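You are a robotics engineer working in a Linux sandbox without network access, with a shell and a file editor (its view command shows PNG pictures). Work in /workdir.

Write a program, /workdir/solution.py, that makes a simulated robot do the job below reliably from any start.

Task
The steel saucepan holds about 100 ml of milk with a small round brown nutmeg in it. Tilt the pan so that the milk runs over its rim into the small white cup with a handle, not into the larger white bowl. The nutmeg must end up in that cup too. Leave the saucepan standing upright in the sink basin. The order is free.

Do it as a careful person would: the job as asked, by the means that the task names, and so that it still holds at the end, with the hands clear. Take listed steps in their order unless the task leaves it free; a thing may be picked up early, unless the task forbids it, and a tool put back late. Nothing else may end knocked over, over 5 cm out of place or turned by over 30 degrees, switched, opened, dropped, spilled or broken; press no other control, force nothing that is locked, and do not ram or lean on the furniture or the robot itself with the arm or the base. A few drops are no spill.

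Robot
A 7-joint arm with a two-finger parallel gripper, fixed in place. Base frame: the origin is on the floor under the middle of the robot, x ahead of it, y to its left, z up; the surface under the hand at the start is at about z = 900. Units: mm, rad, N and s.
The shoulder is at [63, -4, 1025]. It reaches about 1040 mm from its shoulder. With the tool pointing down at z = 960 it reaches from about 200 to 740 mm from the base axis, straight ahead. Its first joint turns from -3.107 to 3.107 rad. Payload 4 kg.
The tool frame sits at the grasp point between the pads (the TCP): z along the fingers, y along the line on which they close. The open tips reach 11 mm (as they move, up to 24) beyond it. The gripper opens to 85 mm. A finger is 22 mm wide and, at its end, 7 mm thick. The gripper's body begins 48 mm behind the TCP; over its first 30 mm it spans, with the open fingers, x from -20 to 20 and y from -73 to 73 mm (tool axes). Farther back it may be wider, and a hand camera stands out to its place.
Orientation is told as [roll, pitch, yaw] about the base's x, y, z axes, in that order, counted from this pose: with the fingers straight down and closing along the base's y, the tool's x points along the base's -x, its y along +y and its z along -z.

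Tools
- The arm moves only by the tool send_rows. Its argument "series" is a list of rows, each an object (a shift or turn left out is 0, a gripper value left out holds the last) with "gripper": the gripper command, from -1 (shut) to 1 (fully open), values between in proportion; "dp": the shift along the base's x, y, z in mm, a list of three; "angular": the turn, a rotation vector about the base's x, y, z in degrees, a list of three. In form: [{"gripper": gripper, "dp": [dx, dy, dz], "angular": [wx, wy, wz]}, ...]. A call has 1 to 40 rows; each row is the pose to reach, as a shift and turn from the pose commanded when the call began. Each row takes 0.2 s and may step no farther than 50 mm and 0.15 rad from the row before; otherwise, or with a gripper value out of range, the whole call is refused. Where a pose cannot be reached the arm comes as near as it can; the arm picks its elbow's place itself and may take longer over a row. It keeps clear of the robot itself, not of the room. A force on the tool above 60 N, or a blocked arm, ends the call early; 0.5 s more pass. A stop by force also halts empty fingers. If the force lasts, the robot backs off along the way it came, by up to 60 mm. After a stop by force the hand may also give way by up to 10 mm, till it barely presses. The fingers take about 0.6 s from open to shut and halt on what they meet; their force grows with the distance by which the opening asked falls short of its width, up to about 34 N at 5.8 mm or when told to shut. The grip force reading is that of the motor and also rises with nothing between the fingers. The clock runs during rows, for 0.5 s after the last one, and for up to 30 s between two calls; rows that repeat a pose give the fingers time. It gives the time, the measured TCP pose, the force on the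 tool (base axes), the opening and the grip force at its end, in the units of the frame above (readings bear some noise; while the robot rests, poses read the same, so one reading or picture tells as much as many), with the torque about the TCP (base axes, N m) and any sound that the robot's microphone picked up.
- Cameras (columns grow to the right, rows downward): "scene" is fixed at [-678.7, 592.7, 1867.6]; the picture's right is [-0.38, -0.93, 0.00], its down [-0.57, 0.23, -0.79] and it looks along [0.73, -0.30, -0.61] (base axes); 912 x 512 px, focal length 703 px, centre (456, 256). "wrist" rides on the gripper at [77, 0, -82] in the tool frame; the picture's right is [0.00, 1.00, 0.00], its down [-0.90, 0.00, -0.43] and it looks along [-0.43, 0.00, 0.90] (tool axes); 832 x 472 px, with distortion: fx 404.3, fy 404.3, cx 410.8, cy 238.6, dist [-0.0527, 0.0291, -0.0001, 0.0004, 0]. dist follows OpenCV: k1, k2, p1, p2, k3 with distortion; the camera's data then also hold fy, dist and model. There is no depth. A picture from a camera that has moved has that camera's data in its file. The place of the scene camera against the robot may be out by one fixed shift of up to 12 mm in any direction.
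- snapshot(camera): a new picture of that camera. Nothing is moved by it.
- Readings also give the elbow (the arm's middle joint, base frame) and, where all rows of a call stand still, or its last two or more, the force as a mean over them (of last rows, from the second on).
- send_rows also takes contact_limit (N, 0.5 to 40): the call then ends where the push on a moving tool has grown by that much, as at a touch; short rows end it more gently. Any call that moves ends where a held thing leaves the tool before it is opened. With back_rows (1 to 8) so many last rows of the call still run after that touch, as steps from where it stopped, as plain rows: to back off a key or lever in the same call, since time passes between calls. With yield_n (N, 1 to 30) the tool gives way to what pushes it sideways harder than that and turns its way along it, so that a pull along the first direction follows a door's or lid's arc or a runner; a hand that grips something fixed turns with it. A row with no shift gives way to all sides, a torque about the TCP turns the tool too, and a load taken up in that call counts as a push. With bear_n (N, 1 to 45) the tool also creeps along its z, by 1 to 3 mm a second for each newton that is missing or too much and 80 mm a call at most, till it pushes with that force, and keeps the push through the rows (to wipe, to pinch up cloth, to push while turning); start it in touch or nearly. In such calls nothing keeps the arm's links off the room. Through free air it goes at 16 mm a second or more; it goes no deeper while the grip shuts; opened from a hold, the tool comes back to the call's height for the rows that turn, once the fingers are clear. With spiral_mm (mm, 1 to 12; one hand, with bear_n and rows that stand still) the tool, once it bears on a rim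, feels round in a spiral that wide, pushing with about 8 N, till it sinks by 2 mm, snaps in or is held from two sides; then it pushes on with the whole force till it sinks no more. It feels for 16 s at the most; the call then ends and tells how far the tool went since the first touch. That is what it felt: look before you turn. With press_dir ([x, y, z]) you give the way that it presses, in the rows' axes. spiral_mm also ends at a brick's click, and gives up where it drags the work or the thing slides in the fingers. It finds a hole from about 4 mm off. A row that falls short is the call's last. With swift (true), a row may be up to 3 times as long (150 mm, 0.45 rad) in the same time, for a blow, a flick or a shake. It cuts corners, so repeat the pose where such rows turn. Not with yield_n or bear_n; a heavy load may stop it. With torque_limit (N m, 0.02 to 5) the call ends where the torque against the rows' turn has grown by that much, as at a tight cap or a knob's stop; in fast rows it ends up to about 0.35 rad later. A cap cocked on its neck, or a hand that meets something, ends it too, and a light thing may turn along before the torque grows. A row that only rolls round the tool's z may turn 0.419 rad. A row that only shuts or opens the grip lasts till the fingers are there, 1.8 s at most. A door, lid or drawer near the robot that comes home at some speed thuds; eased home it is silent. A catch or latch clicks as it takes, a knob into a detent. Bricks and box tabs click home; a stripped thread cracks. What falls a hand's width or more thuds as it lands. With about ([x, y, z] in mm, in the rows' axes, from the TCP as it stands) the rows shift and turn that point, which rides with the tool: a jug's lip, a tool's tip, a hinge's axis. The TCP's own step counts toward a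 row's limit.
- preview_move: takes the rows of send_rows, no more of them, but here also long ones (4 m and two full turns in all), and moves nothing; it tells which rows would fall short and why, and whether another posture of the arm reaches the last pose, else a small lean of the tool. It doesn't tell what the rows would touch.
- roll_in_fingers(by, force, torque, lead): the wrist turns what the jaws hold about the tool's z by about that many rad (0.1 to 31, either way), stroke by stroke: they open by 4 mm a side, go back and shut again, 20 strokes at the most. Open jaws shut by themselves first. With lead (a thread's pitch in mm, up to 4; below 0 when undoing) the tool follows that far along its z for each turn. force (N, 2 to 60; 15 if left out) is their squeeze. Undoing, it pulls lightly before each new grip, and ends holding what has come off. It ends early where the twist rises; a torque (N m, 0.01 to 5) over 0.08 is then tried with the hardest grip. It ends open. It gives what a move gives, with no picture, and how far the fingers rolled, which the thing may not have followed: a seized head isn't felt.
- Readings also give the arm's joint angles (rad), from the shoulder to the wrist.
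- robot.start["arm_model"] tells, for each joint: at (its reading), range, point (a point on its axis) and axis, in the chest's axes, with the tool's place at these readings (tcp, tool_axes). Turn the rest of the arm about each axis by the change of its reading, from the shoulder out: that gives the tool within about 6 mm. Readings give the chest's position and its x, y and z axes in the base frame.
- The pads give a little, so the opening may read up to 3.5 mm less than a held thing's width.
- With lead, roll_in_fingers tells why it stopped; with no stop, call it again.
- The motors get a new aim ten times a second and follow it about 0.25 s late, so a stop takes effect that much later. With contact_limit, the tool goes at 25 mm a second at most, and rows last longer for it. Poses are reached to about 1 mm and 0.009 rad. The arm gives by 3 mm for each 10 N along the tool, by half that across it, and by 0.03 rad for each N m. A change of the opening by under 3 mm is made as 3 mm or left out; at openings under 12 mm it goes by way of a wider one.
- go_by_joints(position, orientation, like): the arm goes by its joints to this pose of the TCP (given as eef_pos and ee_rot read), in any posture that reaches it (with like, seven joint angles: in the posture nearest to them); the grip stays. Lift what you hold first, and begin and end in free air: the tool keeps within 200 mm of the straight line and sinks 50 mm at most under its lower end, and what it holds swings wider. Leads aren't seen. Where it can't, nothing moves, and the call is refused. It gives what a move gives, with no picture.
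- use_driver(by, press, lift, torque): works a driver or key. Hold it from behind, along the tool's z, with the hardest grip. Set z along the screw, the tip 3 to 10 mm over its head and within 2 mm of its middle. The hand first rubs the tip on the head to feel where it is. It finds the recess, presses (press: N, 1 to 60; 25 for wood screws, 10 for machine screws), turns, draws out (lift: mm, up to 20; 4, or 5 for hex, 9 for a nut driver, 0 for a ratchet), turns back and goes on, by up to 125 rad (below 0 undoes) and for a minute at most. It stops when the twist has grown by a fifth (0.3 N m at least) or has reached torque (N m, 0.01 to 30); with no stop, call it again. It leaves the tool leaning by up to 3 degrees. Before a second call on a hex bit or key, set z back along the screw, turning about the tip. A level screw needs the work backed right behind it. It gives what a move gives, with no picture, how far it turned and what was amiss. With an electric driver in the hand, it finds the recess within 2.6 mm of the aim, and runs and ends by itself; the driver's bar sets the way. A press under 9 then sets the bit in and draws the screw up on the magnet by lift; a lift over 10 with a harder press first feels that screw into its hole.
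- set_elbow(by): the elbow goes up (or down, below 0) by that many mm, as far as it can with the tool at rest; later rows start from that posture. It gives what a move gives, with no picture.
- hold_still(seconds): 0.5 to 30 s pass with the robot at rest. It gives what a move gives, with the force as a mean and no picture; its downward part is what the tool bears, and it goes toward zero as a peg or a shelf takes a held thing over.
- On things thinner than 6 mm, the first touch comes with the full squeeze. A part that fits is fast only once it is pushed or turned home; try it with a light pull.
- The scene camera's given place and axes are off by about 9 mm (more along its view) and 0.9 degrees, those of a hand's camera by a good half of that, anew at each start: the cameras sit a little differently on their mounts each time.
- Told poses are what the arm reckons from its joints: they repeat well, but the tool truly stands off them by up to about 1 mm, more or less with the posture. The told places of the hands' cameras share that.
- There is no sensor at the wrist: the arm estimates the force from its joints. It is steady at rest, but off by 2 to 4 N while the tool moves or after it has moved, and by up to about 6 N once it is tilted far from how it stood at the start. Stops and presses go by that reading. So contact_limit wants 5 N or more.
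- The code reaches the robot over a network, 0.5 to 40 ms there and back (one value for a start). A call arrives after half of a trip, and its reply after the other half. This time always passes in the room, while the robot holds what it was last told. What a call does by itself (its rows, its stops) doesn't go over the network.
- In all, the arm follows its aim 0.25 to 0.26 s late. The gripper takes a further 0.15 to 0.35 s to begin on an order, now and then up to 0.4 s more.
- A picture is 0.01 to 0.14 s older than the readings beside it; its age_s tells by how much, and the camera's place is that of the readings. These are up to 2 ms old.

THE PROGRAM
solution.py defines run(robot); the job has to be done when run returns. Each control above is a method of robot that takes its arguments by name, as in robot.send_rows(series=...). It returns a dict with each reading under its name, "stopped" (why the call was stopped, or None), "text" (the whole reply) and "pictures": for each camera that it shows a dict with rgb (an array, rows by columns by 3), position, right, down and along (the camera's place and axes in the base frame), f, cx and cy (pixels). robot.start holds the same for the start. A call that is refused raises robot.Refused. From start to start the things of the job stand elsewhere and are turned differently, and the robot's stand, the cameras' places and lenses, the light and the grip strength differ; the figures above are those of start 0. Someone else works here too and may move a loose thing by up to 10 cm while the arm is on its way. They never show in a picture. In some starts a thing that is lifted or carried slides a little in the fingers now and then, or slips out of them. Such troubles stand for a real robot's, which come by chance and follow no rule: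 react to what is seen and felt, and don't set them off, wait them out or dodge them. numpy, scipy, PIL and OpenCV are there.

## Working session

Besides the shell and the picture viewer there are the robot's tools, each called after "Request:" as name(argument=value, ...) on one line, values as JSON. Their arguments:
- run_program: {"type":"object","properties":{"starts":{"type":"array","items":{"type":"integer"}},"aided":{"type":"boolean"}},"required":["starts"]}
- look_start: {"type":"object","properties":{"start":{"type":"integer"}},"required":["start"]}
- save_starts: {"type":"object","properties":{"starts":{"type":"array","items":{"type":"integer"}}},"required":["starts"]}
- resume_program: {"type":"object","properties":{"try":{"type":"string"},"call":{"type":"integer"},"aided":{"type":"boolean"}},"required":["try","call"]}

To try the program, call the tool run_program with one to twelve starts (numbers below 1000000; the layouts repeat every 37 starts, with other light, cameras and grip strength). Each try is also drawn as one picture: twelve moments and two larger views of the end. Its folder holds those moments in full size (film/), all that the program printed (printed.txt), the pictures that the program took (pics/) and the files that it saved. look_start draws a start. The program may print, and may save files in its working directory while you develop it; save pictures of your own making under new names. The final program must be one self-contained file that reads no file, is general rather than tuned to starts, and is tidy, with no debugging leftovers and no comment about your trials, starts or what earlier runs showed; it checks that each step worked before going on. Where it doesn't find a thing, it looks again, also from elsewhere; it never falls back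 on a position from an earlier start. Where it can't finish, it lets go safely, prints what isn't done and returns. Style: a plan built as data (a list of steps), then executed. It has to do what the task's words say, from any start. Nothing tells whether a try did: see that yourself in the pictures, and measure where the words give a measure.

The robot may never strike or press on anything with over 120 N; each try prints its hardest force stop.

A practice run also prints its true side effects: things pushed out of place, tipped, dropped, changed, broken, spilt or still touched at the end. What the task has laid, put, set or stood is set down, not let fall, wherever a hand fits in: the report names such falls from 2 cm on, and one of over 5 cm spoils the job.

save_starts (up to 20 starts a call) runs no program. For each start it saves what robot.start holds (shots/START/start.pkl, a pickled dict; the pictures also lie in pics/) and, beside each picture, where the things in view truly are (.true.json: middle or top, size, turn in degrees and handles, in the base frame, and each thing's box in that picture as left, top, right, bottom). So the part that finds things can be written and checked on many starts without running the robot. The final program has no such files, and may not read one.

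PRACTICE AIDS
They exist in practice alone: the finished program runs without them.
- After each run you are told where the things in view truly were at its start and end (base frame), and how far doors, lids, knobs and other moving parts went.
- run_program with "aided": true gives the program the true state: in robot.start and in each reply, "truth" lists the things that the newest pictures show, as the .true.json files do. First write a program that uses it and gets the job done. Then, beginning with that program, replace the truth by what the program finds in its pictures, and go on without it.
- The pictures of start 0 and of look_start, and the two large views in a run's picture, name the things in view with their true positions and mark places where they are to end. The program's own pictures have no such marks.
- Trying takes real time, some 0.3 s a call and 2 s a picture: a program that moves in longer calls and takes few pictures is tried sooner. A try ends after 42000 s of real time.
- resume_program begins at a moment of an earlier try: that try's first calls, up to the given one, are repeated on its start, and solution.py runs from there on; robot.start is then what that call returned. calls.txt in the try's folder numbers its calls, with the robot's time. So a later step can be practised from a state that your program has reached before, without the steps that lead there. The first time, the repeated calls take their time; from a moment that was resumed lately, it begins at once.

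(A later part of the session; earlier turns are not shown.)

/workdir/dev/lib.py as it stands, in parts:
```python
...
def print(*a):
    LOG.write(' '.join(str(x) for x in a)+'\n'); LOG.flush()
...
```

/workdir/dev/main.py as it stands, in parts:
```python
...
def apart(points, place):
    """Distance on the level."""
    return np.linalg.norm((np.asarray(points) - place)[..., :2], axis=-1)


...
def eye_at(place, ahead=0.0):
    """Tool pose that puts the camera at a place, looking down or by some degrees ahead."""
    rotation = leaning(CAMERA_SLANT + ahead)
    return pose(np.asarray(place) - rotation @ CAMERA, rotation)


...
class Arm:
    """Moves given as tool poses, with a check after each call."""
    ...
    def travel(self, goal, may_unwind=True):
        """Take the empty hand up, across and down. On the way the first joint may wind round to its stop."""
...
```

View /workdir/dev/m17.png

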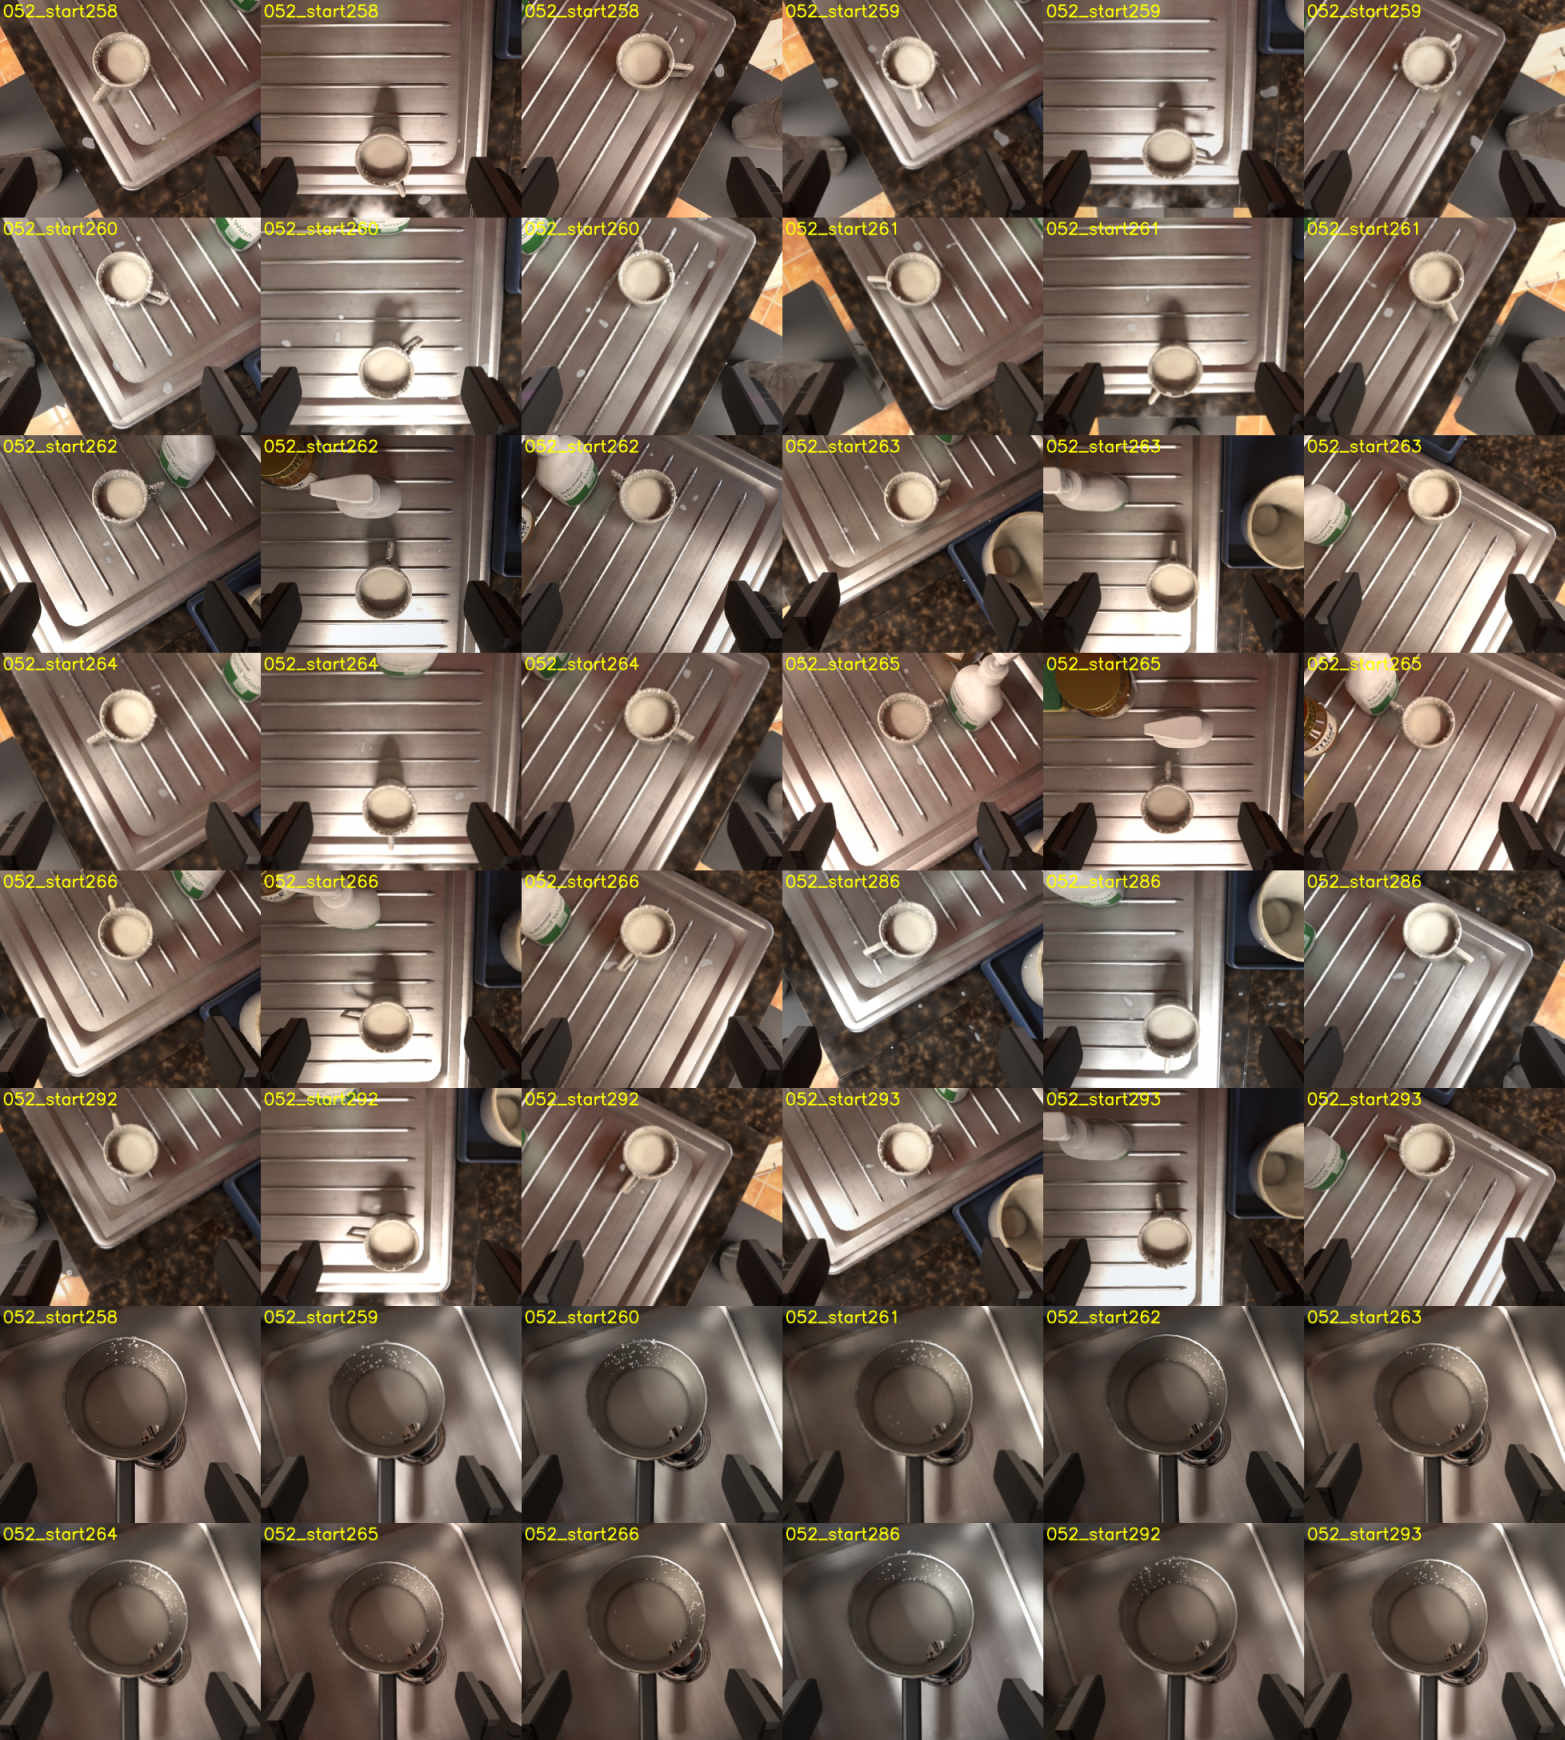

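```bash
cd /workdir; cat > solution.py <<'EOF'
import numpy as np
def run(robot):
    T = {t['name']: t for t in robot.snapshot(camera='wrist')['truth']}
    if 'nutmeg' not in T:
        print('NUTMEG not listed'); return
    y = np.radians(T['cup']['yaw']); c = np.array(T['cup']['centre'][:2]) - 15.5 * np.array([np.cos(y), np.sin(y)])
    print('NUTMEG off cup axis', round(np.linalg.norm(T['nutmeg']['centre'][:2] - c)), 'z', T['nutmeg']['centre'][2])
EOF
```

```text
(no output)
```

Request:
resume_program(try="052_start258", call=127, aided=true)

```text
start 258: the program ran to its end; ended at 207 s after 1 calls; force stops 0; side effects: none; picture: runs/053_start258/film.png
truly, at the start (base frame, mm): saucepan middle [300.0, 230.0, 940.0], turned 180.0 degrees; cup middle [288.0, 50.0, 935.0], turned -155.0 degrees; sink bowl inside top [440.0, 590.0, 732.0], turned -90.0 degrees; nutmeg middle [372.0, 230.0, 913.0], turned -90.0 degrees; soap dispenser pump middle [540.0, 90.0, 1058.0], slid to -0.0 (shut 0.0, open 13.0); pink cloth middle [202.0, 629.0, 908.0], its own corners [[172.0, 810.0, 903.0], [175.0, 452.0, 903.0], [175.0, 451.0, 909.0], [175.0, 804.0, 909.0]], 60% lying open; lid middle [600.0, 190.0, 984.0], turned -90.0 degrees; soap dispenser middle [540.0, 80.0, 968.0], turned -90.0 degrees
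truly, at the end (base frame, mm): saucepan middle [423.0, 584.0, 772.0], turned -110.0 degrees; cup middle [288.0, 50.0, 935.0], turned -155.0 degrees; sink bowl inside top [440.0, 590.0, 732.0], turned -90.0 degrees; soap dispenser pump middle [540.0, 90.0, 1058.0], slid to -0.0 (shut 0.0, open 13.0); soap dispenser middle [540.0, 80.0, 968.0], turned -90.0 degrees; lid middle [600.0, 190.0, 984.0], turned -90.0 degrees; honey jar middle [600.0, 190.0, 944.0], turned -90.0 degrees; sponge middle [600.0, 300.0, 916.0]
truly, parts that move: soap dispenser pump slides from 0 (shut) to 13 (open) mm: -0 at the start, -0 to -0 on the way, -0 at the end; cutlery drawer slides from 0 (shut) to 343 (open) mm: 0 at the start, 0 to 0 on the way, 0 at the end; tap spout turns from 0 (shut) to 60 (open) degrees: 0 at the start, 0 to 0 on the way, 0 at the end; tap lever turns from 0 (shut) to 40 (open) degrees: 0 at the start, 0 to 0 on the way, 0 at the end; second drawer slides from 0 (shut) to 343 (open) mm: 0 at the start, 0 to 0 on the way, 0 at the end; left sink door turns from 0 (shut) to 100 (open) degrees: 0 at the start, 0 to 0 on the way, 0 at the end; right sink door turns from 0 (shut) to 100 (open) degrees: 0 at the start, 0 to 0 on the way, 0 at the end
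NUTMEG off cup axis 10 z 910.0
```

Request:
resume_program(try="052_start259", call=123, aided=true)

```text
start 259: the program ran to its end; ended at 205 s after 1 calls; force stops 0; side effects: none; picture: runs/054_start259/film.png
truly, at the start (base frame, mm): saucepan middle [300.0, 230.0, 940.0], turned 180.0 degrees; cup middle [290.0, 15.0, 935.0], turned -104.0 degrees; sink bowl inside top [440.0, 590.0, 732.0], turned -90.0 degrees; nutmeg middle [372.0, 230.0, 913.0], turned -90.0 degrees; soap dispenser pump middle [540.0, 90.0, 1058.0], slid to -0.0 (shut 0.0, open 13.0); lid middle [600.0, 190.0, 984.0], turned -90.0 degrees; soap dispenser middle [540.0, 80.0, 968.0], turned -90.0 degrees; honey jar middle [600.0, 190.0, 944.0], turned -90.0 degrees; sponge middle [600.0, 300.0, 916.0]; tap spout middle [597.0, 590.0, 1174.0], turned to 0.0 degrees (shut 0.0, open 60.0)
truly, at the end (base frame, mm): saucepan middle [421.0, 582.0, 772.0], turned -110.0 degrees; cup middle [290.0, 15.0, 935.0], turned -104.0 degrees; sink bowl inside top [440.0, 590.0, 732.0], turned -90.0 degrees; soap dispenser pump middle [540.0, 90.0, 1058.0], slid to -0.0 (shut 0.0, open 13.0); soap dispenser middle [540.0, 80.0, 968.0], turned -90.0 degrees; lid middle [600.0, 190.0, 984.0], turned -90.0 degrees; honey jar middle [600.0, 190.0, 944.0], turned -90.0 degrees
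truly, parts that move: soap dispenser pump slides from 0 (shut) to 13 (open) mm: -0 at the start, -0 to -0 on the way, -0 at the end; tap spout turns from 0 (shut) to 60 (open) degrees: 0 at the start, 0 to 0 on the way, 0 at the end; tap lever turns from 0 (shut) to 40 (open) degrees: 0 at the start, 0 to 0 on the way, 0 at the end
NUTMEG off cup axis 6 z 911.0
```

```bash
cd /workdir && cp solution.py dev/probe_nutmeg.py && cp dev/main.py solution.py && md5sum solution.py
```

```text
5c545df240f87f9c1addfabba304e8a5  solution.py
```

```bash
cd /workdir; cp dev/probe_nutmeg.py solution.py
```

```text
(no output)
```

Request:
resume_program(try="052_start260", call=129, aided=true)

```text
start 260: the program ran to its end; ended at 210 s after 1 calls; force stops 0; side effects: none; picture: runs/055_start260/film.png
truly, at the start (base frame, mm): saucepan middle [300.0, 130.0, 940.0], turned -180.0 degrees; cup middle [339.0, -36.0, 935.0], turned -51.0 degrees; sink bowl inside top [440.0, 490.0, 732.0], turned -90.0 degrees; nutmeg middle [371.0, 130.0, 913.0], turned -90.0 degrees; soap dispenser pump middle [540.0, -10.0, 1058.0], slid to -0.0 (shut 0.0, open 13.0); lid middle [600.0, 90.0, 984.0], turned -90.0 degrees; soap dispenser middle [540.0, -20.0, 968.0], turned -90.0 degrees; honey jar middle [600.0, 90.0, 944.0], turned -90.0 degrees; sponge middle [600.0, 200.0, 916.0]; tap spout middle [597.0, 490.0, 1174.0], turned to 0.0 degrees (shut 0.0, open 60.0)
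truly, at the end (base frame, mm): saucepan middle [416.0, 487.0, 772.0], turned -111.0 degrees; cup middle [339.0, -36.0, 935.0], turned -51.0 degrees; sink bowl inside top [440.0, 490.0, 732.0], turned -90.0 degrees; soap dispenser pump middle [540.0, -10.0, 1058.0], slid to -0.0 (shut 0.0, open 13.0); soap dispenser middle [540.0, -20.0, 968.0], turned -90.0 degrees; lid middle [600.0, 90.0, 984.0], turned -90.0 degrees; honey jar middle [600.0, 90.0, 944.0], turned -90.0 degrees; sponge middle [600.0, 200.0, 916.0]
truly, parts that move: soap dispenser pump slides from 0 (shut) to 13 (open) mm: -0 at the start, -0 to -0 on the way, -0 at the end; tap spout turns from 0 (shut) to 60 (open) degrees: 0 at the start, 0 to 0 on the way, 0 at the end; tap lever turns from 0 (shut) to 40 (open) degrees: 0 at the start, 0 to 0 on the way, 0 at the end; paper roll turns from 0 (shut) to 360 (open) degrees: 0 at the start, 0 to 0 on the way, 0 at the end
NUTMEG off cup axis 11 z 911.0
```

Request:
resume_program(try="052_start261", call=183, aided=true)

```text
start 261: the program ran to its end; ended at 271 s after 1 calls; force stops 0; side effects: none; picture: runs/056_start261/film.png
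truly, at the start (base frame, mm): saucepan middle [350.0, 180.0, 940.0], turned 180.0 degrees; cup middle [316.0, 36.0, 935.0], turned 145.0 degrees; sink bowl inside top [490.0, 540.0, 732.0], turned -90.0 degrees; nutmeg middle [422.0, 180.0, 913.0], turned -90.0 degrees; soap dispenser pump middle [590.0, 40.0, 1058.0], slid to -0.0 (shut 0.0, open 13.0); soap dispenser middle [590.0, 30.0, 968.0], turned -90.0 degrees; lid middle [650.0, 140.0, 984.0], turned -90.0 degrees; honey jar middle [650.0, 140.0, 944.0], turned -90.0 degrees; sponge middle [650.0, 250.0, 916.0]; bowl middle [550.0, -221.0, 949.0], turned -90.0 degrees; cutlery drawer middle [423.0, -34.0, 767.0], slid to 0.0 (shut 0.0, open 343.0)
truly, at the end (base frame, mm): saucepan middle [469.0, 535.0, 772.0], turned -109.0 degrees; cup middle [316.0, 36.0, 935.0], turned 145.0 degrees; sink bowl inside top [490.0, 540.0, 732.0], turned -90.0 degrees; soap dispenser pump middle [590.0, 40.0, 1058.0], slid to -0.0 (shut 0.0, open 13.0); soap dispenser middle [590.0, 30.0, 968.0], turned -90.0 degrees; lid middle [650.0, 140.0, 984.0], turned -90.0 degrees; cutlery drawer middle [423.0, -34.0, 767.0], slid to 0.0 (shut 0.0, open 343.0); honey jar middle [650.0, 140.0, 944.0], turned -90.0 degrees
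truly, parts that move: soap dispenser pump slides from 0 (shut) to 13 (open) mm: -0 at the start, -0 to -0 on the way, -0 at the end; cutlery drawer slides from 0 (shut) to 343 (open) mm: 0 at the start, 0 to 0 on the way, 0 at the end; tap spout turns from 0 (shut) to 60 (open) degrees: 0 at the start, 0 to 0 on the way, 0 at the end; tap lever turns from 0 (shut) to 40 (open) degrees: 0 at the start, 0 to 0 on the way, 0 at the end; hob power key slides from 0 (shut) to 2 (open) mm: -0 at the start, -0 to -0 on the way, -0 at the end; hob minus key slides from 0 (shut) to 2 (open) mm: -0 at the start, -0 to -0 on the way, -0 at the end; paper roll turns from 0 (shut) to 360 (open) degrees: 0 at the start, 0 to 0 on the way, 0 at the end; left sink door turns from 0 (shut) to 100 (open) degrees: 0 at the start, 0 to 0 on the way, 0 at the end
NUTMEG off cup axis 10 z 911.0
```

Request:
resume_program(try="052_start262", call=119, aided=true)

```text
start 262: the program ran to its end; ended at 186 s after 1 calls; force stops 0; side effects: none; picture: runs/057_start262/film.png
truly, at the start (base frame, mm): saucepan middle [400.0, 130.0, 940.0], turned 180.0 degrees; cup middle [536.0, -40.0, 935.0], turned -10.0 degrees; sink bowl inside top [540.0, 490.0, 732.0], turned -90.0 degrees; nutmeg middle [471.0, 130.0, 913.0], turned -90.0 degrees; pink cloth middle [302.0, 529.0, 908.0], its own corners [[272.0, 710.0, 903.0], [275.0, 352.0, 903.0], [275.0, 351.0, 909.0], [274.0, 704.0, 909.0]], 60% lying open
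truly, at the end (base frame, mm): saucepan middle [520.0, 488.0, 772.0], turned -109.0 degrees; cup middle [536.0, -40.0, 935.0], turned -10.0 degrees; sink bowl inside top [540.0, 490.0, 732.0], turned -90.0 degrees; soap dispenser pump middle [640.0, -10.0, 1058.0], slid to -0.0 (shut 0.0, open 13.0); soap dispenser middle [640.0, -20.0, 969.0], turned -90.0 degrees; lid middle [700.0, 90.0, 984.0], turned -90.0 degrees; honey jar middle [700.0, 90.0, 944.0], turned -90.0 degrees; sponge middle [700.0, 200.0, 916.0]; bowl middle [600.0, -271.0, 949.0], turned -90.0 degrees
truly, parts that move: soap dispenser pump slides from 0 (shut) to 13 (open) mm: -0 at the start, -0 to -0 on the way, -0 at the end; cutlery drawer slides from 0 (shut) to 343 (open) mm: 0 at the start, 0 to 0 on the way, 0 at the end; tap spout turns from 0 (shut) to 60 (open) degrees: 0 at the start, 0 to 0 on the way, 0 at the end; hob power key slides from 0 (shut) to 2 (open) mm: -0 at the start, -0 to -0 on the way, -0 at the end; hob minus key slides from 0 (shut) to 2 (open) mm: -0 at the start, -0 to -0 on the way, -0 at the end; second drawer slides from 0 (shut) to 343 (open) mm: 0 at the start, 0 to 0 on the way, 0 at the end; left sink door turns from 0 (shut) to 100 (open) degrees: 0 at the start, 0 to 0 on the way, 0 at the end; right sink door turns from 0 (shut) to 100 (open) degrees: 0 at the start, 0 to 0 on the way, 0 at the end
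NUTMEG off cup axis 7 z 910.0
```

Request:
resume_program(try="052_start263", call=123, aided=true)

```text
start 263: the program ran to its end; ended at 198 s after 1 calls; force stops 0; side effects: none; picture: runs/058_start263/film.png
truly, at the start (base frame, mm): saucepan middle [350.0, 130.0, 940.0], turned 180.0 degrees; cup middle [476.0, -127.0, 935.0], turned -2.0 degrees; sink bowl inside top [490.0, 490.0, 732.0], turned -90.0 degrees; nutmeg middle [421.0, 130.0, 913.0], turned -90.0 degrees; bowl middle [550.0, -271.0, 949.0], turned -90.0 degrees; soap dispenser pump middle [590.0, -10.0, 1058.0], slid to -0.0 (shut 0.0, open 13.0); glass middle [535.0, -370.0, 964.0], turned -90.0 degrees; glass middle [535.0, -455.0, 964.0], turned -90.0 degrees; soap dispenser middle [590.0, -20.0, 968.0], turned -90.0 degrees; draining tray middle [610.0, -355.0, 917.0], turned -90.0 degrees
truly, at the end (base frame, mm): saucepan middle [469.0, 485.0, 772.0], turned -108.0 degrees; cup middle [476.0, -127.0, 935.0], turned -2.0 degrees; soap dispenser pump middle [590.0, -10.0, 1058.0], slid to -0.0 (shut 0.0, open 13.0); soap dispenser middle [590.0, -20.0, 968.0], turned -90.0 degrees; lid middle [650.0, 90.0, 984.0], turned -90.0 degrees; honey jar middle [650.0, 90.0, 944.0], turned -90.0 degrees; bowl middle [550.0, -271.0, 949.0], turned -90.0 degrees; cutlery drawer middle [423.0, -84.0, 767.0], slid to 0.0 (shut 0.0, open 343.0); sponge middle [650.0, 200.0, 916.0]; glass middle [535.0, -370.0, 964.0], turned -90.0 degrees
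truly, parts that move: soap dispenser pump slides from 0 (shut) to 13 (open) mm: -0 at the start, -0 to -0 on the way, -0 at the end; cutlery drawer slides from 0 (shut) to 343 (open) mm: 0 at the start, 0 to 0 on the way, 0 at the end; tap spout turns from 0 (shut) to 60 (open) degrees: 0 at the start, 0 to 0 on the way, 0 at the end; tap lever turns from 0 (shut) to 40 (open) degrees: 0 at the start, 0 to 0 on the way, 0 at the end; paper roll turns from 0 (shut) to 360 (open) degrees: 0 at the start, 0 to 0 on the way, 0 at the end; hob plus key slides from 0 (shut) to 2 (open) mm: -0 at the start, -0 to -0 on the way, -0 at the end; second drawer slides from 0 (shut) to 343 (open) mm: 0 at the start, 0 to 0 on the way, 0 at the end; right sink door turns from 0 (shut) to 100 (open) degrees: 0 at the start, 0 to 0 on the way, 0 at the end
NUTMEG not listed
```

Request:
resume_program(try="052_start264", call=121, aided=true)

```text
start 264: the program ran to its end; ended at 187 s after 1 calls; force stops 0; side effects: none; picture: runs/059_start264/film.png
truly, at the start (base frame, mm): saucepan middle [350.0, 180.0, 940.0], turned 180.0 degrees; cup middle [370.0, 51.0, 935.0], turned -178.0 degrees; sink bowl inside top [490.0, 540.0, 732.0], turned -90.0 degrees; nutmeg middle [422.0, 180.0, 913.0], turned -90.0 degrees; soap dispenser pump middle [590.0, 40.0, 1058.0], slid to -0.0 (shut 0.0, open 13.0); lid middle [650.0, 140.0, 984.0], turned -90.0 degrees; soap dispenser middle [590.0, 30.0, 968.0], turned -90.0 degrees; honey jar middle [650.0, 140.0, 944.0], turned -90.0 degrees; sponge middle [650.0, 250.0, 916.0]; tap spout middle [647.0, 540.0, 1174.0], turned to 0.0 degrees (shut 0.0, open 60.0)
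truly, at the end (base frame, mm): saucepan middle [467.0, 536.0, 772.0], turned -109.0 degrees; cup middle [370.0, 51.0, 935.0], turned -178.0 degrees; sink bowl inside top [490.0, 540.0, 732.0], turned -90.0 degrees; soap dispenser pump middle [590.0, 40.0, 1058.0], slid to -0.0 (shut 0.0, open 13.0); soap dispenser middle [590.0, 30.0, 968.0], turned -90.0 degrees; lid middle [650.0, 140.0, 984.0], turned -90.0 degrees; honey jar middle [650.0, 140.0, 944.0], turned -90.0 degrees; sponge middle [650.0, 250.0, 916.0]
truly, parts that move: soap dispenser pump slides from 0 (shut) to 13 (open) mm: -0 at the start, -0 to -0 on the way, -0 at the end; tap spout turns from 0 (shut) to 60 (open) degrees: 0 at the start, 0 to 0 on the way, 0 at the end; tap lever turns from 0 (shut) to 40 (open) degrees: 0 at the start, 0 to 0 on the way, 0 at the end
NUTMEG off cup axis 3 z 911.0
```

Request:
resume_program(try="052_start265", call=119, aided=true)

```text
start 265: the program ran to its end; ended at 190 s after 1 calls; force stops 0; side effects: none; picture: runs/060_start265/film.png
truly, at the start (base frame, mm): saucepan middle [400.0, 180.0, 940.0], turned 180.0 degrees; cup middle [547.0, 50.0, 935.0], turned -2.0 degrees; sink bowl inside top [540.0, 540.0, 732.0], turned -90.0 degrees; nutmeg middle [472.0, 180.0, 913.0], turned -90.0 degrees; soap dispenser pump middle [640.0, 40.0, 1058.0], slid to -0.0 (shut 0.0, open 13.0); bowl middle [600.0, -221.0, 949.0], turned -90.0 degrees; glass middle [585.0, -320.0, 964.0], turned -90.0 degrees; soap dispenser middle [640.0, 30.0, 968.0], turned -90.0 degrees; hob power key middle [230.0, -414.0, 906.0], slid to -0.0 (shut 0.0, open 2.0); glass middle [585.0, -405.0, 964.0], turned -90.0 degrees; cutlery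 drawer middle [473.0, -34.0, 767.0], slid to 0.0 (shut 0.0, open 343.0); draining tray middle [660.0, -305.0, 917.0], turned -90.0 degrees
truly, at the end (base frame, mm): saucepan middle [520.0, 537.0, 772.0], turned -109.0 degrees; cup middle [547.0, 50.0, 935.0], turned -2.0 degrees; sink bowl inside top [540.0, 540.0, 732.0], turned -90.0 degrees; soap dispenser pump middle [640.0, 40.0, 1058.0], slid to -0.0 (shut 0.0, open 13.0); lid middle [700.0, 140.0, 984.0], turned -90.0 degrees; soap dispenser middle [640.0, 30.0, 968.0], turned -90.0 degrees; honey jar middle [700.0, 140.0, 944.0], turned -90.0 degrees; sponge middle [700.0, 250.0, 916.0]; cutlery drawer middle [473.0, -34.0, 767.0], slid to 0.0 (shut 0.0, open 343.0); bowl middle [600.0, -221.0, 949.0], turned -90.0 degrees
truly, parts that move: soap dispenser pump slides from 0 (shut) to 13 (open) mm: -0 at the start, -0 to -0 on the way, -0 at the end; hob power key slides from 0 (shut) to 2 (open) mm: -0 at the start, -0 to -0 on the way, -0 at the end; cutlery drawer slides from 0 (shut) to 343 (open) mm: 0 at the start, 0 to 0 on the way, 0 at the end; tap spout turns from 0 (shut) to 60 (open) degrees: 0 at the start, 0 to 0 on the way, 0 at the end; tap lever turns from 0 (shut) to 40 (open) degrees: 0 at the start, 0 to 0 on the way, 0 at the end; second drawer slides from 0 (shut) to 343 (open) mm: 0 at the start, 0 to 0 on the way, 0 at the end; paper roll turns from 0 (shut) to 360 (open) degrees: 0 at the start, 0 to 0 on the way, 0 at the end; right sink door turns from 0 (shut) to 100 (open) degrees: 0 at the start, 0 to 0 on the way, 0 at the end
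NUTMEG off cup axis 6 z 910.0
```

Request:
resume_program(try="052_start266", call=125, aided=true)

```text
start 266: the program ran to its end; ended at 200 s after 1 calls; force stops 0; side effects: none; picture: runs/061_start266/film.png
truly, at the start (base frame, mm): saucepan middle [350.0, 130.0, 940.0], turned 180.0 degrees; cup middle [438.0, -52.0, 935.0], turned 80.0 degrees; sink bowl inside top [490.0, 490.0, 732.0], turned -90.0 degrees; nutmeg middle [421.0, 130.0, 913.0], turned -90.0 degrees; soap dispenser pump middle [590.0, -10.0, 1058.0], slid to -0.0 (shut 0.0, open 13.0); soap dispenser middle [590.0, -20.0, 968.0], turned -90.0 degrees; bowl middle [550.0, -271.0, 949.0], turned -90.0 degrees; glass middle [535.0, -370.0, 964.0], turned -90.0 degrees; lid middle [650.0, 90.0, 984.0], turned -90.0 degrees; honey jar middle [650.0, 90.0, 944.0], turned -90.0 degrees; draining tray middle [610.0, -355.0, 917.0], turned -90.0 degrees; glass middle [535.0, -455.0, 964.0], turned -90.0 degrees
truly, at the end (base frame, mm): saucepan middle [466.0, 487.0, 772.0], turned -109.0 degrees; cup middle [438.0, -52.0, 935.0], turned 80.0 degrees; sink bowl inside top [490.0, 490.0, 732.0], turned -90.0 degrees; soap dispenser pump middle [590.0, -10.0, 1058.0], slid to -0.0 (shut 0.0, open 13.0); soap dispenser middle [590.0, -20.0, 968.0], turned -90.0 degrees; lid middle [650.0, 90.0, 984.0], turned -90.0 degrees; honey jar middle [650.0, 90.0, 944.0], turned -90.0 degrees; sponge middle [650.0, 200.0, 916.0]; cutlery drawer middle [423.0, -84.0, 767.0], slid to 0.0 (shut 0.0, open 343.0); bowl middle [550.0, -271.0, 949.0], turned -90.0 degrees
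truly, parts that move: soap dispenser pump slides from 0 (shut) to 13 (open) mm: -0 at the start, -0 to -0 on the way, -0 at the end; tap spout turns from 0 (shut) to 60 (open) degrees: 0 at the start, 0 to 0 on the way, 0 at the end; tap lever turns from 0 (shut) to 40 (open) degrees: 0 at the start, 0 to 0 on the way, 0 at the end; cutlery drawer slides from 0 (shut) to 343 (open) mm: 0 at the start, 0 to 0 on the way, 0 at the end
NUTMEG off cup axis 4 z 911.0
```

Request:
resume_program(try="052_start286", call=123, aided=true)

```text
start 286: the program ran to its end; ended at 203 s after 1 calls; force stops 0; side effects: none; picture: runs/062_start286/film.png
truly, at the start (base frame, mm): saucepan middle [300.0, 130.0, 940.0], turned 180.0 degrees; cup middle [342.0, -125.0, 935.0], turned 175.0 degrees; sink bowl inside top [440.0, 490.0, 732.0], turned -90.0 degrees; nutmeg middle [371.0, 130.0, 913.0], turned -90.0 degrees; tap spout middle [597.0, 490.0, 1174.0], turned to 0.0 degrees (shut 0.0, open 60.0); lid middle [600.0, 90.0, 984.0], turned -90.0 degrees; sponge middle [600.0, 200.0, 916.0]; soap dispenser pump middle [540.0, -10.0, 1058.0], slid to -0.0 (shut 0.0, open 13.0); honey jar middle [600.0, 90.0, 944.0], turned -90.0 degrees; pink cloth middle [202.0, 529.0, 908.0], its own corners [[172.0, 710.0, 903.0], [175.0, 352.0, 903.0], [175.0, 351.0, 909.0], [174.0, 704.0, 909.0]], 60% lying open; tap lever middle [675.0, 431.0, 974.0], turned to 0.0 degrees (shut 0.0, open 40.0); soap dispenser middle [540.0, -20.0, 968.0], turned -90.0 degrees
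truly, at the end (base frame, mm): saucepan middle [423.0, 481.0, 772.0], turned -109.0 degrees; cup middle [342.0, -125.0, 935.0], turned 175.0 degrees; sink bowl inside top [440.0, 490.0, 732.0], turned -90.0 degrees; soap dispenser pump middle [540.0, -10.0, 1058.0], slid to -0.0 (shut 0.0, open 13.0); soap dispenser middle [540.0, -20.0, 968.0], turned -90.0 degrees; lid middle [600.0, 90.0, 984.0], turned -90.0 degrees; honey jar middle [600.0, 90.0, 944.0], turned -90.0 degrees; sponge middle [600.0, 200.0, 916.0]
truly, parts that move: tap spout turns from 0 (shut) to 60 (open) degrees: 0 at the start, 0 to 0 on the way, 0 at the end; soap dispenser pump slides from 0 (shut) to 13 (open) mm: -0 at the start, -0 to -0 on the way, -0 at the end; tap lever turns from 0 (shut) to 40 (open) degrees: 0 at the start, 0 to 0 on the way, 0 at the end
NUTMEG off cup axis 14 z 913.0
```

Request:
resume_program(try="052_start292", call=127, aided=true)

```text
start 292: the program ran to its end; ended at 207 s after 1 calls; force stops 0; side effects: none; picture: runs/063_start292/film.png
truly, at the start (base frame, mm): saucepan middle [300.0, 180.0, 940.0], turned -180.0 degrees; cup middle [325.0, -42.0, 935.0], turned 81.0 degrees; sink bowl inside top [440.0, 540.0, 732.0], turned -90.0 degrees; nutmeg middle [371.0, 180.0, 913.0], turned -90.0 degrees; soap dispenser pump middle [540.0, 40.0, 1058.0], slid to -0.0 (shut 0.0, open 13.0); soap dispenser middle [540.0, 30.0, 968.0], turned -90.0 degrees; lid middle [600.0, 140.0, 984.0], turned -90.0 degrees; honey jar middle [600.0, 140.0, 944.0], turned -90.0 degrees; sponge middle [600.0, 250.0, 916.0]; bowl middle [500.0, -221.0, 949.0], turned -90.0 degrees
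truly, at the end (base frame, mm): saucepan middle [418.0, 534.0, 772.0], turned -111.0 degrees; cup middle [325.0, -42.0, 935.0], turned 81.0 degrees; sink bowl inside top [440.0, 540.0, 732.0], turned -90.0 degrees; soap dispenser pump middle [540.0, 40.0, 1058.0], slid to -0.0 (shut 0.0, open 13.0); soap dispenser middle [540.0, 30.0, 968.0], turned -90.0 degrees; lid middle [600.0, 140.0, 984.0], turned -90.0 degrees; bowl middle [500.0, -221.0, 949.0], turned -90.0 degrees; honey jar middle [600.0, 140.0, 944.0], turned -90.0 degrees; sponge middle [600.0, 250.0, 916.0]
truly, parts that move: soap dispenser pump slides from 0 (shut) to 13 (open) mm: -0 at the start, -0 to -0 on the way, -0 at the end; tap spout turns from 0 (shut) to 60 (open) degrees: 0 at the start, 0 to 0 on the way, 0 at the end; tap lever turns from 0 (shut) to 40 (open) degrees: 0 at the start, 0 to 0 on the way, 0 at the end; hob power key slides from 0 (shut) to 2 (open) mm: -0 at the start, -0 to -0 on the way, -0 at the end; hob minus key slides from 0 (shut) to 2 (open) mm: -0 at the start, -0 to -0 on the way, -0 at the end; hob plus key slides from 0 (shut) to 2 (open) mm: -0 at the start, -0 to -0 on the way, -0 at the end; hob one zone key slides from 0 (shut) to 2 (open) mm: -0 at the start, -0 to -0 on the way, -0 at the end
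NUTMEG off cup axis 4 z 911.0
```

Request:
resume_program(try="052_start293", call=123, aided=true)

```text
start 293: the program ran to its end; ended at 195 s after 1 calls; force stops 0; side effects: none; picture: runs/064_start293/film.png
truly, at the start (base frame, mm): saucepan middle [300.0, 230.0, 940.0], turned 180.0 degrees; cup middle [422.0, -5.0, 935.0], turned 8.0 degrees; sink bowl inside top [440.0, 590.0, 732.0], turned -90.0 degrees; nutmeg middle [372.0, 230.0, 913.0], turned -90.0 degrees; soap dispenser pump middle [540.0, 90.0, 1058.0], slid to -0.0 (shut 0.0, open 13.0); lid middle [600.0, 190.0, 984.0], turned -90.0 degrees; soap dispenser middle [540.0, 80.0, 968.0], turned -90.0 degrees; honey jar middle [600.0, 190.0, 944.0], turned -90.0 degrees; sponge middle [600.0, 300.0, 916.0]; bowl middle [500.0, -171.0, 949.0], turned -90.0 degrees; cutlery drawer middle [373.0, 16.0, 767.0], slid to 0.0 (shut 0.0, open 343.0)
truly, at the end (base frame, mm): saucepan middle [422.0, 587.0, 772.0], turned -111.0 degrees; cup middle [422.0, -5.0, 935.0], turned 8.0 degrees; sink bowl inside top [440.0, 590.0, 732.0], turned -90.0 degrees; soap dispenser pump middle [540.0, 90.0, 1058.0], slid to -0.0 (shut 0.0, open 13.0); soap dispenser middle [540.0, 80.0, 968.0], turned -90.0 degrees; lid middle [600.0, 190.0, 984.0], turned -90.0 degrees; honey jar middle [600.0, 190.0, 944.0], turned -90.0 degrees; bowl middle [500.0, -171.0, 949.0], turned -90.0 degrees; cutlery drawer middle [373.0, 16.0, 767.0], slid to 0.0 (shut 0.0, open 343.0); sponge middle [600.0, 300.0, 916.0]; glass middle [485.0, -270.0, 964.0], turned -90.0 degrees
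truly, parts that move: soap dispenser pump slides from 0 (shut) to 13 (open) mm: -0 at the start, -0 to -0 on the way, -0 at the end; cutlery drawer slides from 0 (shut) to 343 (open) mm: 0 at the start, 0 to 0 on the way, 0 at the end; tap spout turns from 0 (shut) to 60 (open) degrees: 0 at the start, 0 to 0 on the way, 0 at the end; tap lever turns from 0 (shut) to 40 (open) degrees: 0 at the start, 0 to 0 on the way, 0 at the end; hob minus key slides from 0 (shut) to 2 (open) mm: -0 at the start, -0 to -0 on the way, -0 at the end; hob plus key slides from 0 (shut) to 2 (open) mm: -0 at the start, -0 to -0 on the way, -0 at the end; second drawer slides from 0 (shut) to 343 (open) mm: 0 at the start, 0 to 0 on the way, 0 at the end; paper roll turns from 0 (shut) to 360 (open) degrees: 0 at the start, 0 to 0 on the way, 0 at the end
NUTMEG off cup axis 7 z 910.0
```

```bash
cd /workdir && cp dev/main.py solution.py && md5sum solution.py runs/052_start258/solution.py && grep NUTMEG runs/0[56]*/printed.txt
```

```text
5c545df240f87f9c1addfabba304e8a5  solution.py
5c545df240f87f9c1addfabba304e8a5  runs/052_start258/solution.py
runs/053_start258/printed.txt:NUTMEG off cup axis 10 z 910.0
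runs/054_start259/printed.txt:NUTMEG off cup axis 6 z 911.0
runs/055_start260/printed.txt:NUTMEG off cup axis 11 z 911.0
runs/056_start261/printed.txt:NUTMEG off cup axis 10 z 911.0
runs/057_start262/printed.txt:NUTMEG off cup axis 7 z 910.0
runs/058_start263/printed.txt:NUTMEG not listed
runs/059_start264/printed.txt:NUTMEG off cup axis 3 z 911.0
runs/060_start265/printed.txt:NUTMEG off cup axis 6 z 910.0
runs/061_start266/printed.txt:NUTMEG off cup axis 4 z 911.0
runs/062_start286/printed.txt:NUTMEG off cup axis 14 z 913.0
runs/063_start292/printed.txt:NUTMEG off cup axis 4 z 911.0
runs/064_start293/printed.txt:NUTMEG off cup axis 7 z 910.0
```

```bash
cd /workdir; cat dev/main.py > solution.py; cat >> solution.py <<'EOF'
def run(robot):
    arm = Arm(robot); cup = np.array([476 - 15.5, -127 + 0.5, 971])
    for shift in ((0, 0, 260), (25, 0, 200), (-25, 0, 200), (0, 25, 200), (0, -25, 200)):
        arm.travel(eye_at(cup + shift))
        T = {t['name']: t for t in robot.snapshot(camera='wrist')['truth']}
        if 'nutmeg' in T:
            print('NUTMEG', T['nutmeg']['centre'], 'off cup axis', round(apart(T['nutmeg']['centre'], cup))); return
        print('not listed from', shift)
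EOF
```

```text
(no output)
```

Request:
resume_program(try="052_start263", call=123, aided=true)

```text
start 263: the program ran to its end; ended at 206 s after 10 calls; force stops 0; side effects: none; picture: runs/065_start263/film.png
truly, at the start (base frame, mm): saucepan middle [350.0, 130.0, 940.0], turned 180.0 degrees; cup middle [476.0, -127.0, 935.0], turned -2.0 degrees; sink bowl inside top [490.0, 490.0, 732.0], turned -90.0 degrees; nutmeg middle [421.0, 130.0, 913.0], turned -90.0 degrees; bowl middle [550.0, -271.0, 949.0], turned -90.0 degrees; soap dispenser pump middle [590.0, -10.0, 1058.0], slid to -0.0 (shut 0.0, open 13.0); glass middle [535.0, -370.0, 964.0], turned -90.0 degrees; glass middle [535.0, -455.0, 964.0], turned -90.0 degrees; soap dispenser middle [590.0, -20.0, 968.0], turned -90.0 degrees; draining tray middle [610.0, -355.0, 917.0], turned -90.0 degrees
truly, at the end (base frame, mm): saucepan middle [469.0, 485.0, 772.0], turned -108.0 degrees; cup middle [476.0, -127.0, 935.0], turned -2.0 degrees; bowl middle [550.0, -271.0, 949.0], turned -90.0 degrees; soap dispenser pump middle [590.0, -10.0, 1058.0], slid to -0.0 (shut 0.0, open 13.0); soap dispenser middle [590.0, -20.0, 968.0], turned -90.0 degrees; glass middle [535.0, -370.0, 964.0], turned -90.0 degrees; cutlery drawer middle [423.0, -84.0, 767.0], slid to 0.0 (shut 0.0, open 343.0); draining tray middle [610.0, -355.0, 917.0], turned -90.0 degrees; lid middle [650.0, 90.0, 984.0], turned -90.0 degrees; glass middle [535.0, -455.0, 964.0], turned -90.0 degrees; glass middle [665.0, -370.0, 964.0], turned -90.0 degrees; honey jar middle [650.0, 90.0, 944.0], turned -90.0 degrees; glass middle [665.0, -455.0, 964.0], turned -90.0 degrees; sponge middle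 [650.0, 200.0, 916.0]
truly, parts that move: soap dispenser pump slides from 0 (shut) to 13 (open) mm: -0 at the start, -0 to -0 on the way, -0 at the end; cutlery drawer slides from 0 (shut) to 343 (open) mm: 0 at the start, 0 to 0 on the way, 0 at the end; tap spout turns from 0 (shut) to 60 (open) degrees: 0 at the start, 0 to 0 on the way, 0 at the end; tap lever turns from 0 (shut) to 40 (open) degrees: 0 at the start, 0 to 0 on the way, 0 at the end; paper roll turns from 0 (shut) to 360 (open) degrees: 0 at the start, 0 to 0 on the way, 0 at the end; hob plus key slides from 0 (shut) to 2 (open) mm: -0 at the start, -0 to -0 on the way, -0 at the end; second drawer slides from 0 (shut) to 343 (open) mm: 0 at the start, 0 to 0 on the way, 0 at the end; right sink door turns from 0 (shut) to 100 (open) degrees: 0 at the start, 0 to 0 on the way, 0 at the end
not listed from (0, 0, 260)
not listed from (25, 0, 200)
not listed from (-25, 0, 200)
not listed from (0, 25, 200)
not listed from (0, -25, 200)
```

```bash
cd /workdir && cp dev/main.py solution.py && md5sum solution.py runs/052_start258/solution.py
```

```text
5c545df240f87f9c1addfabba304e8a5  solution.py
5c545df240f87f9c1addfabba304e8a5  runs/052_start258/solution.py
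```

```bash
cd /workdir; md5sum solution.py dev/main.py; wc -l solution.py; ls runs | tail -30; ls runs/052_start263 runs/052_start263/pics runs/052_start263/film; cat runs/052_start263/printed.txt
```

```text
5c545df240f87f9c1addfabba304e8a5  solution.py
5c545df240f87f9c1addfabba304e8a5  dev/main.py
975 solution.py
048_start256
048_start257
049_start255
050_start256
051_start256
052_start258
052_start259
052_start260
052_start261
052_start262
052_start263
052_start264
052_start265
052_start266
052_start286
052_start292
052_start293
053_start258
054_start259
055_start260
056_start261
057_start262
058_start263
059_start264
060_start265
061_start266
062_start286
063_start292
064_start293
065_start263
runs/052_start263:
calls.txt
film
film.png
pics
printed.txt
solution.py

runs/052_start263/film:
00_0s.png
01_13s.png
02_33s.png
03_45s.png
04_57s.png
05_82s.png
06_94s.png
07_116s.png
08_134s.png
09_151s.png
10_180s.png
11_198s.png

runs/052_start263/pics:
000_scene.json
000_scene.png
000_wrist.json
000_wrist.png
005_wrist.json
005_wrist.png
007_wrist.json
007_wrist.png
010_wrist.json
010_wrist.png
012_wrist.json
012_wrist.png
015_wrist.json
015_wrist.png
017_wrist.json
017_wrist.png
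020_wrist.json
020_wrist.png
022_wrist.json
022_wrist.png
024_wrist.json
024_wrist.png
027_wrist.json
027_wrist.png
029_wrist.json
029_wrist.png
032_wrist.json
032_wrist.png
034_wrist.json
034_wrist.png
039_wrist.json
039_wrist.png
042_wrist.json
042_wrist.png
044_wrist.json
044_wrist.png
046_wrist.json
046_wrist.png
048_wrist.json
048_wrist.png
051_wrist.json
051_wrist.png
053_wrist.json
053_wrist.png
056_wrist.json
056_wrist.png
058_wrist.json
058_wrist.png
060_wrist.json
060_wrist.png
062_wrist.json
062_wrist.png
070_wrist.json
070_wrist.png
074_wrist.json
074_wrist.png
076_wrist.json
076_wrist.png
081_wrist.json
081_wrist.png
083_wrist.json
083_wrist.png
086_wrist.json
086_wrist.png
089_wrist.json
089_wrist.png
093_wrist.json
093_wrist.png
096_wrist.json
096_wrist.png
098_wrist.json
098_wrist.png
102_wrist.json
102_wrist.png
104_wrist.json
104_wrist.png
107_wrist.json
107_wrist.png
109_wrist.json
109_wrist.png
111_wrist.json
111_wrist.png
114_wrist.json
114_wrist.png
116_wrist.json
116_wrist.png
119_wrist.json
119_wrist.png
120_wrist.json
120_wrist.png
126_wrist.json
126_wrist.png
137_wrist.json
137_wrist.png
141_wrist.json
141_wrist.png
144_wrist.json
144_wrist.png
146_wrist.json
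146_wrist.png
148_wrist.json
148_wrist.png
Done: the milk and the nutmeg are poured, and the pan stands in the sink.
```

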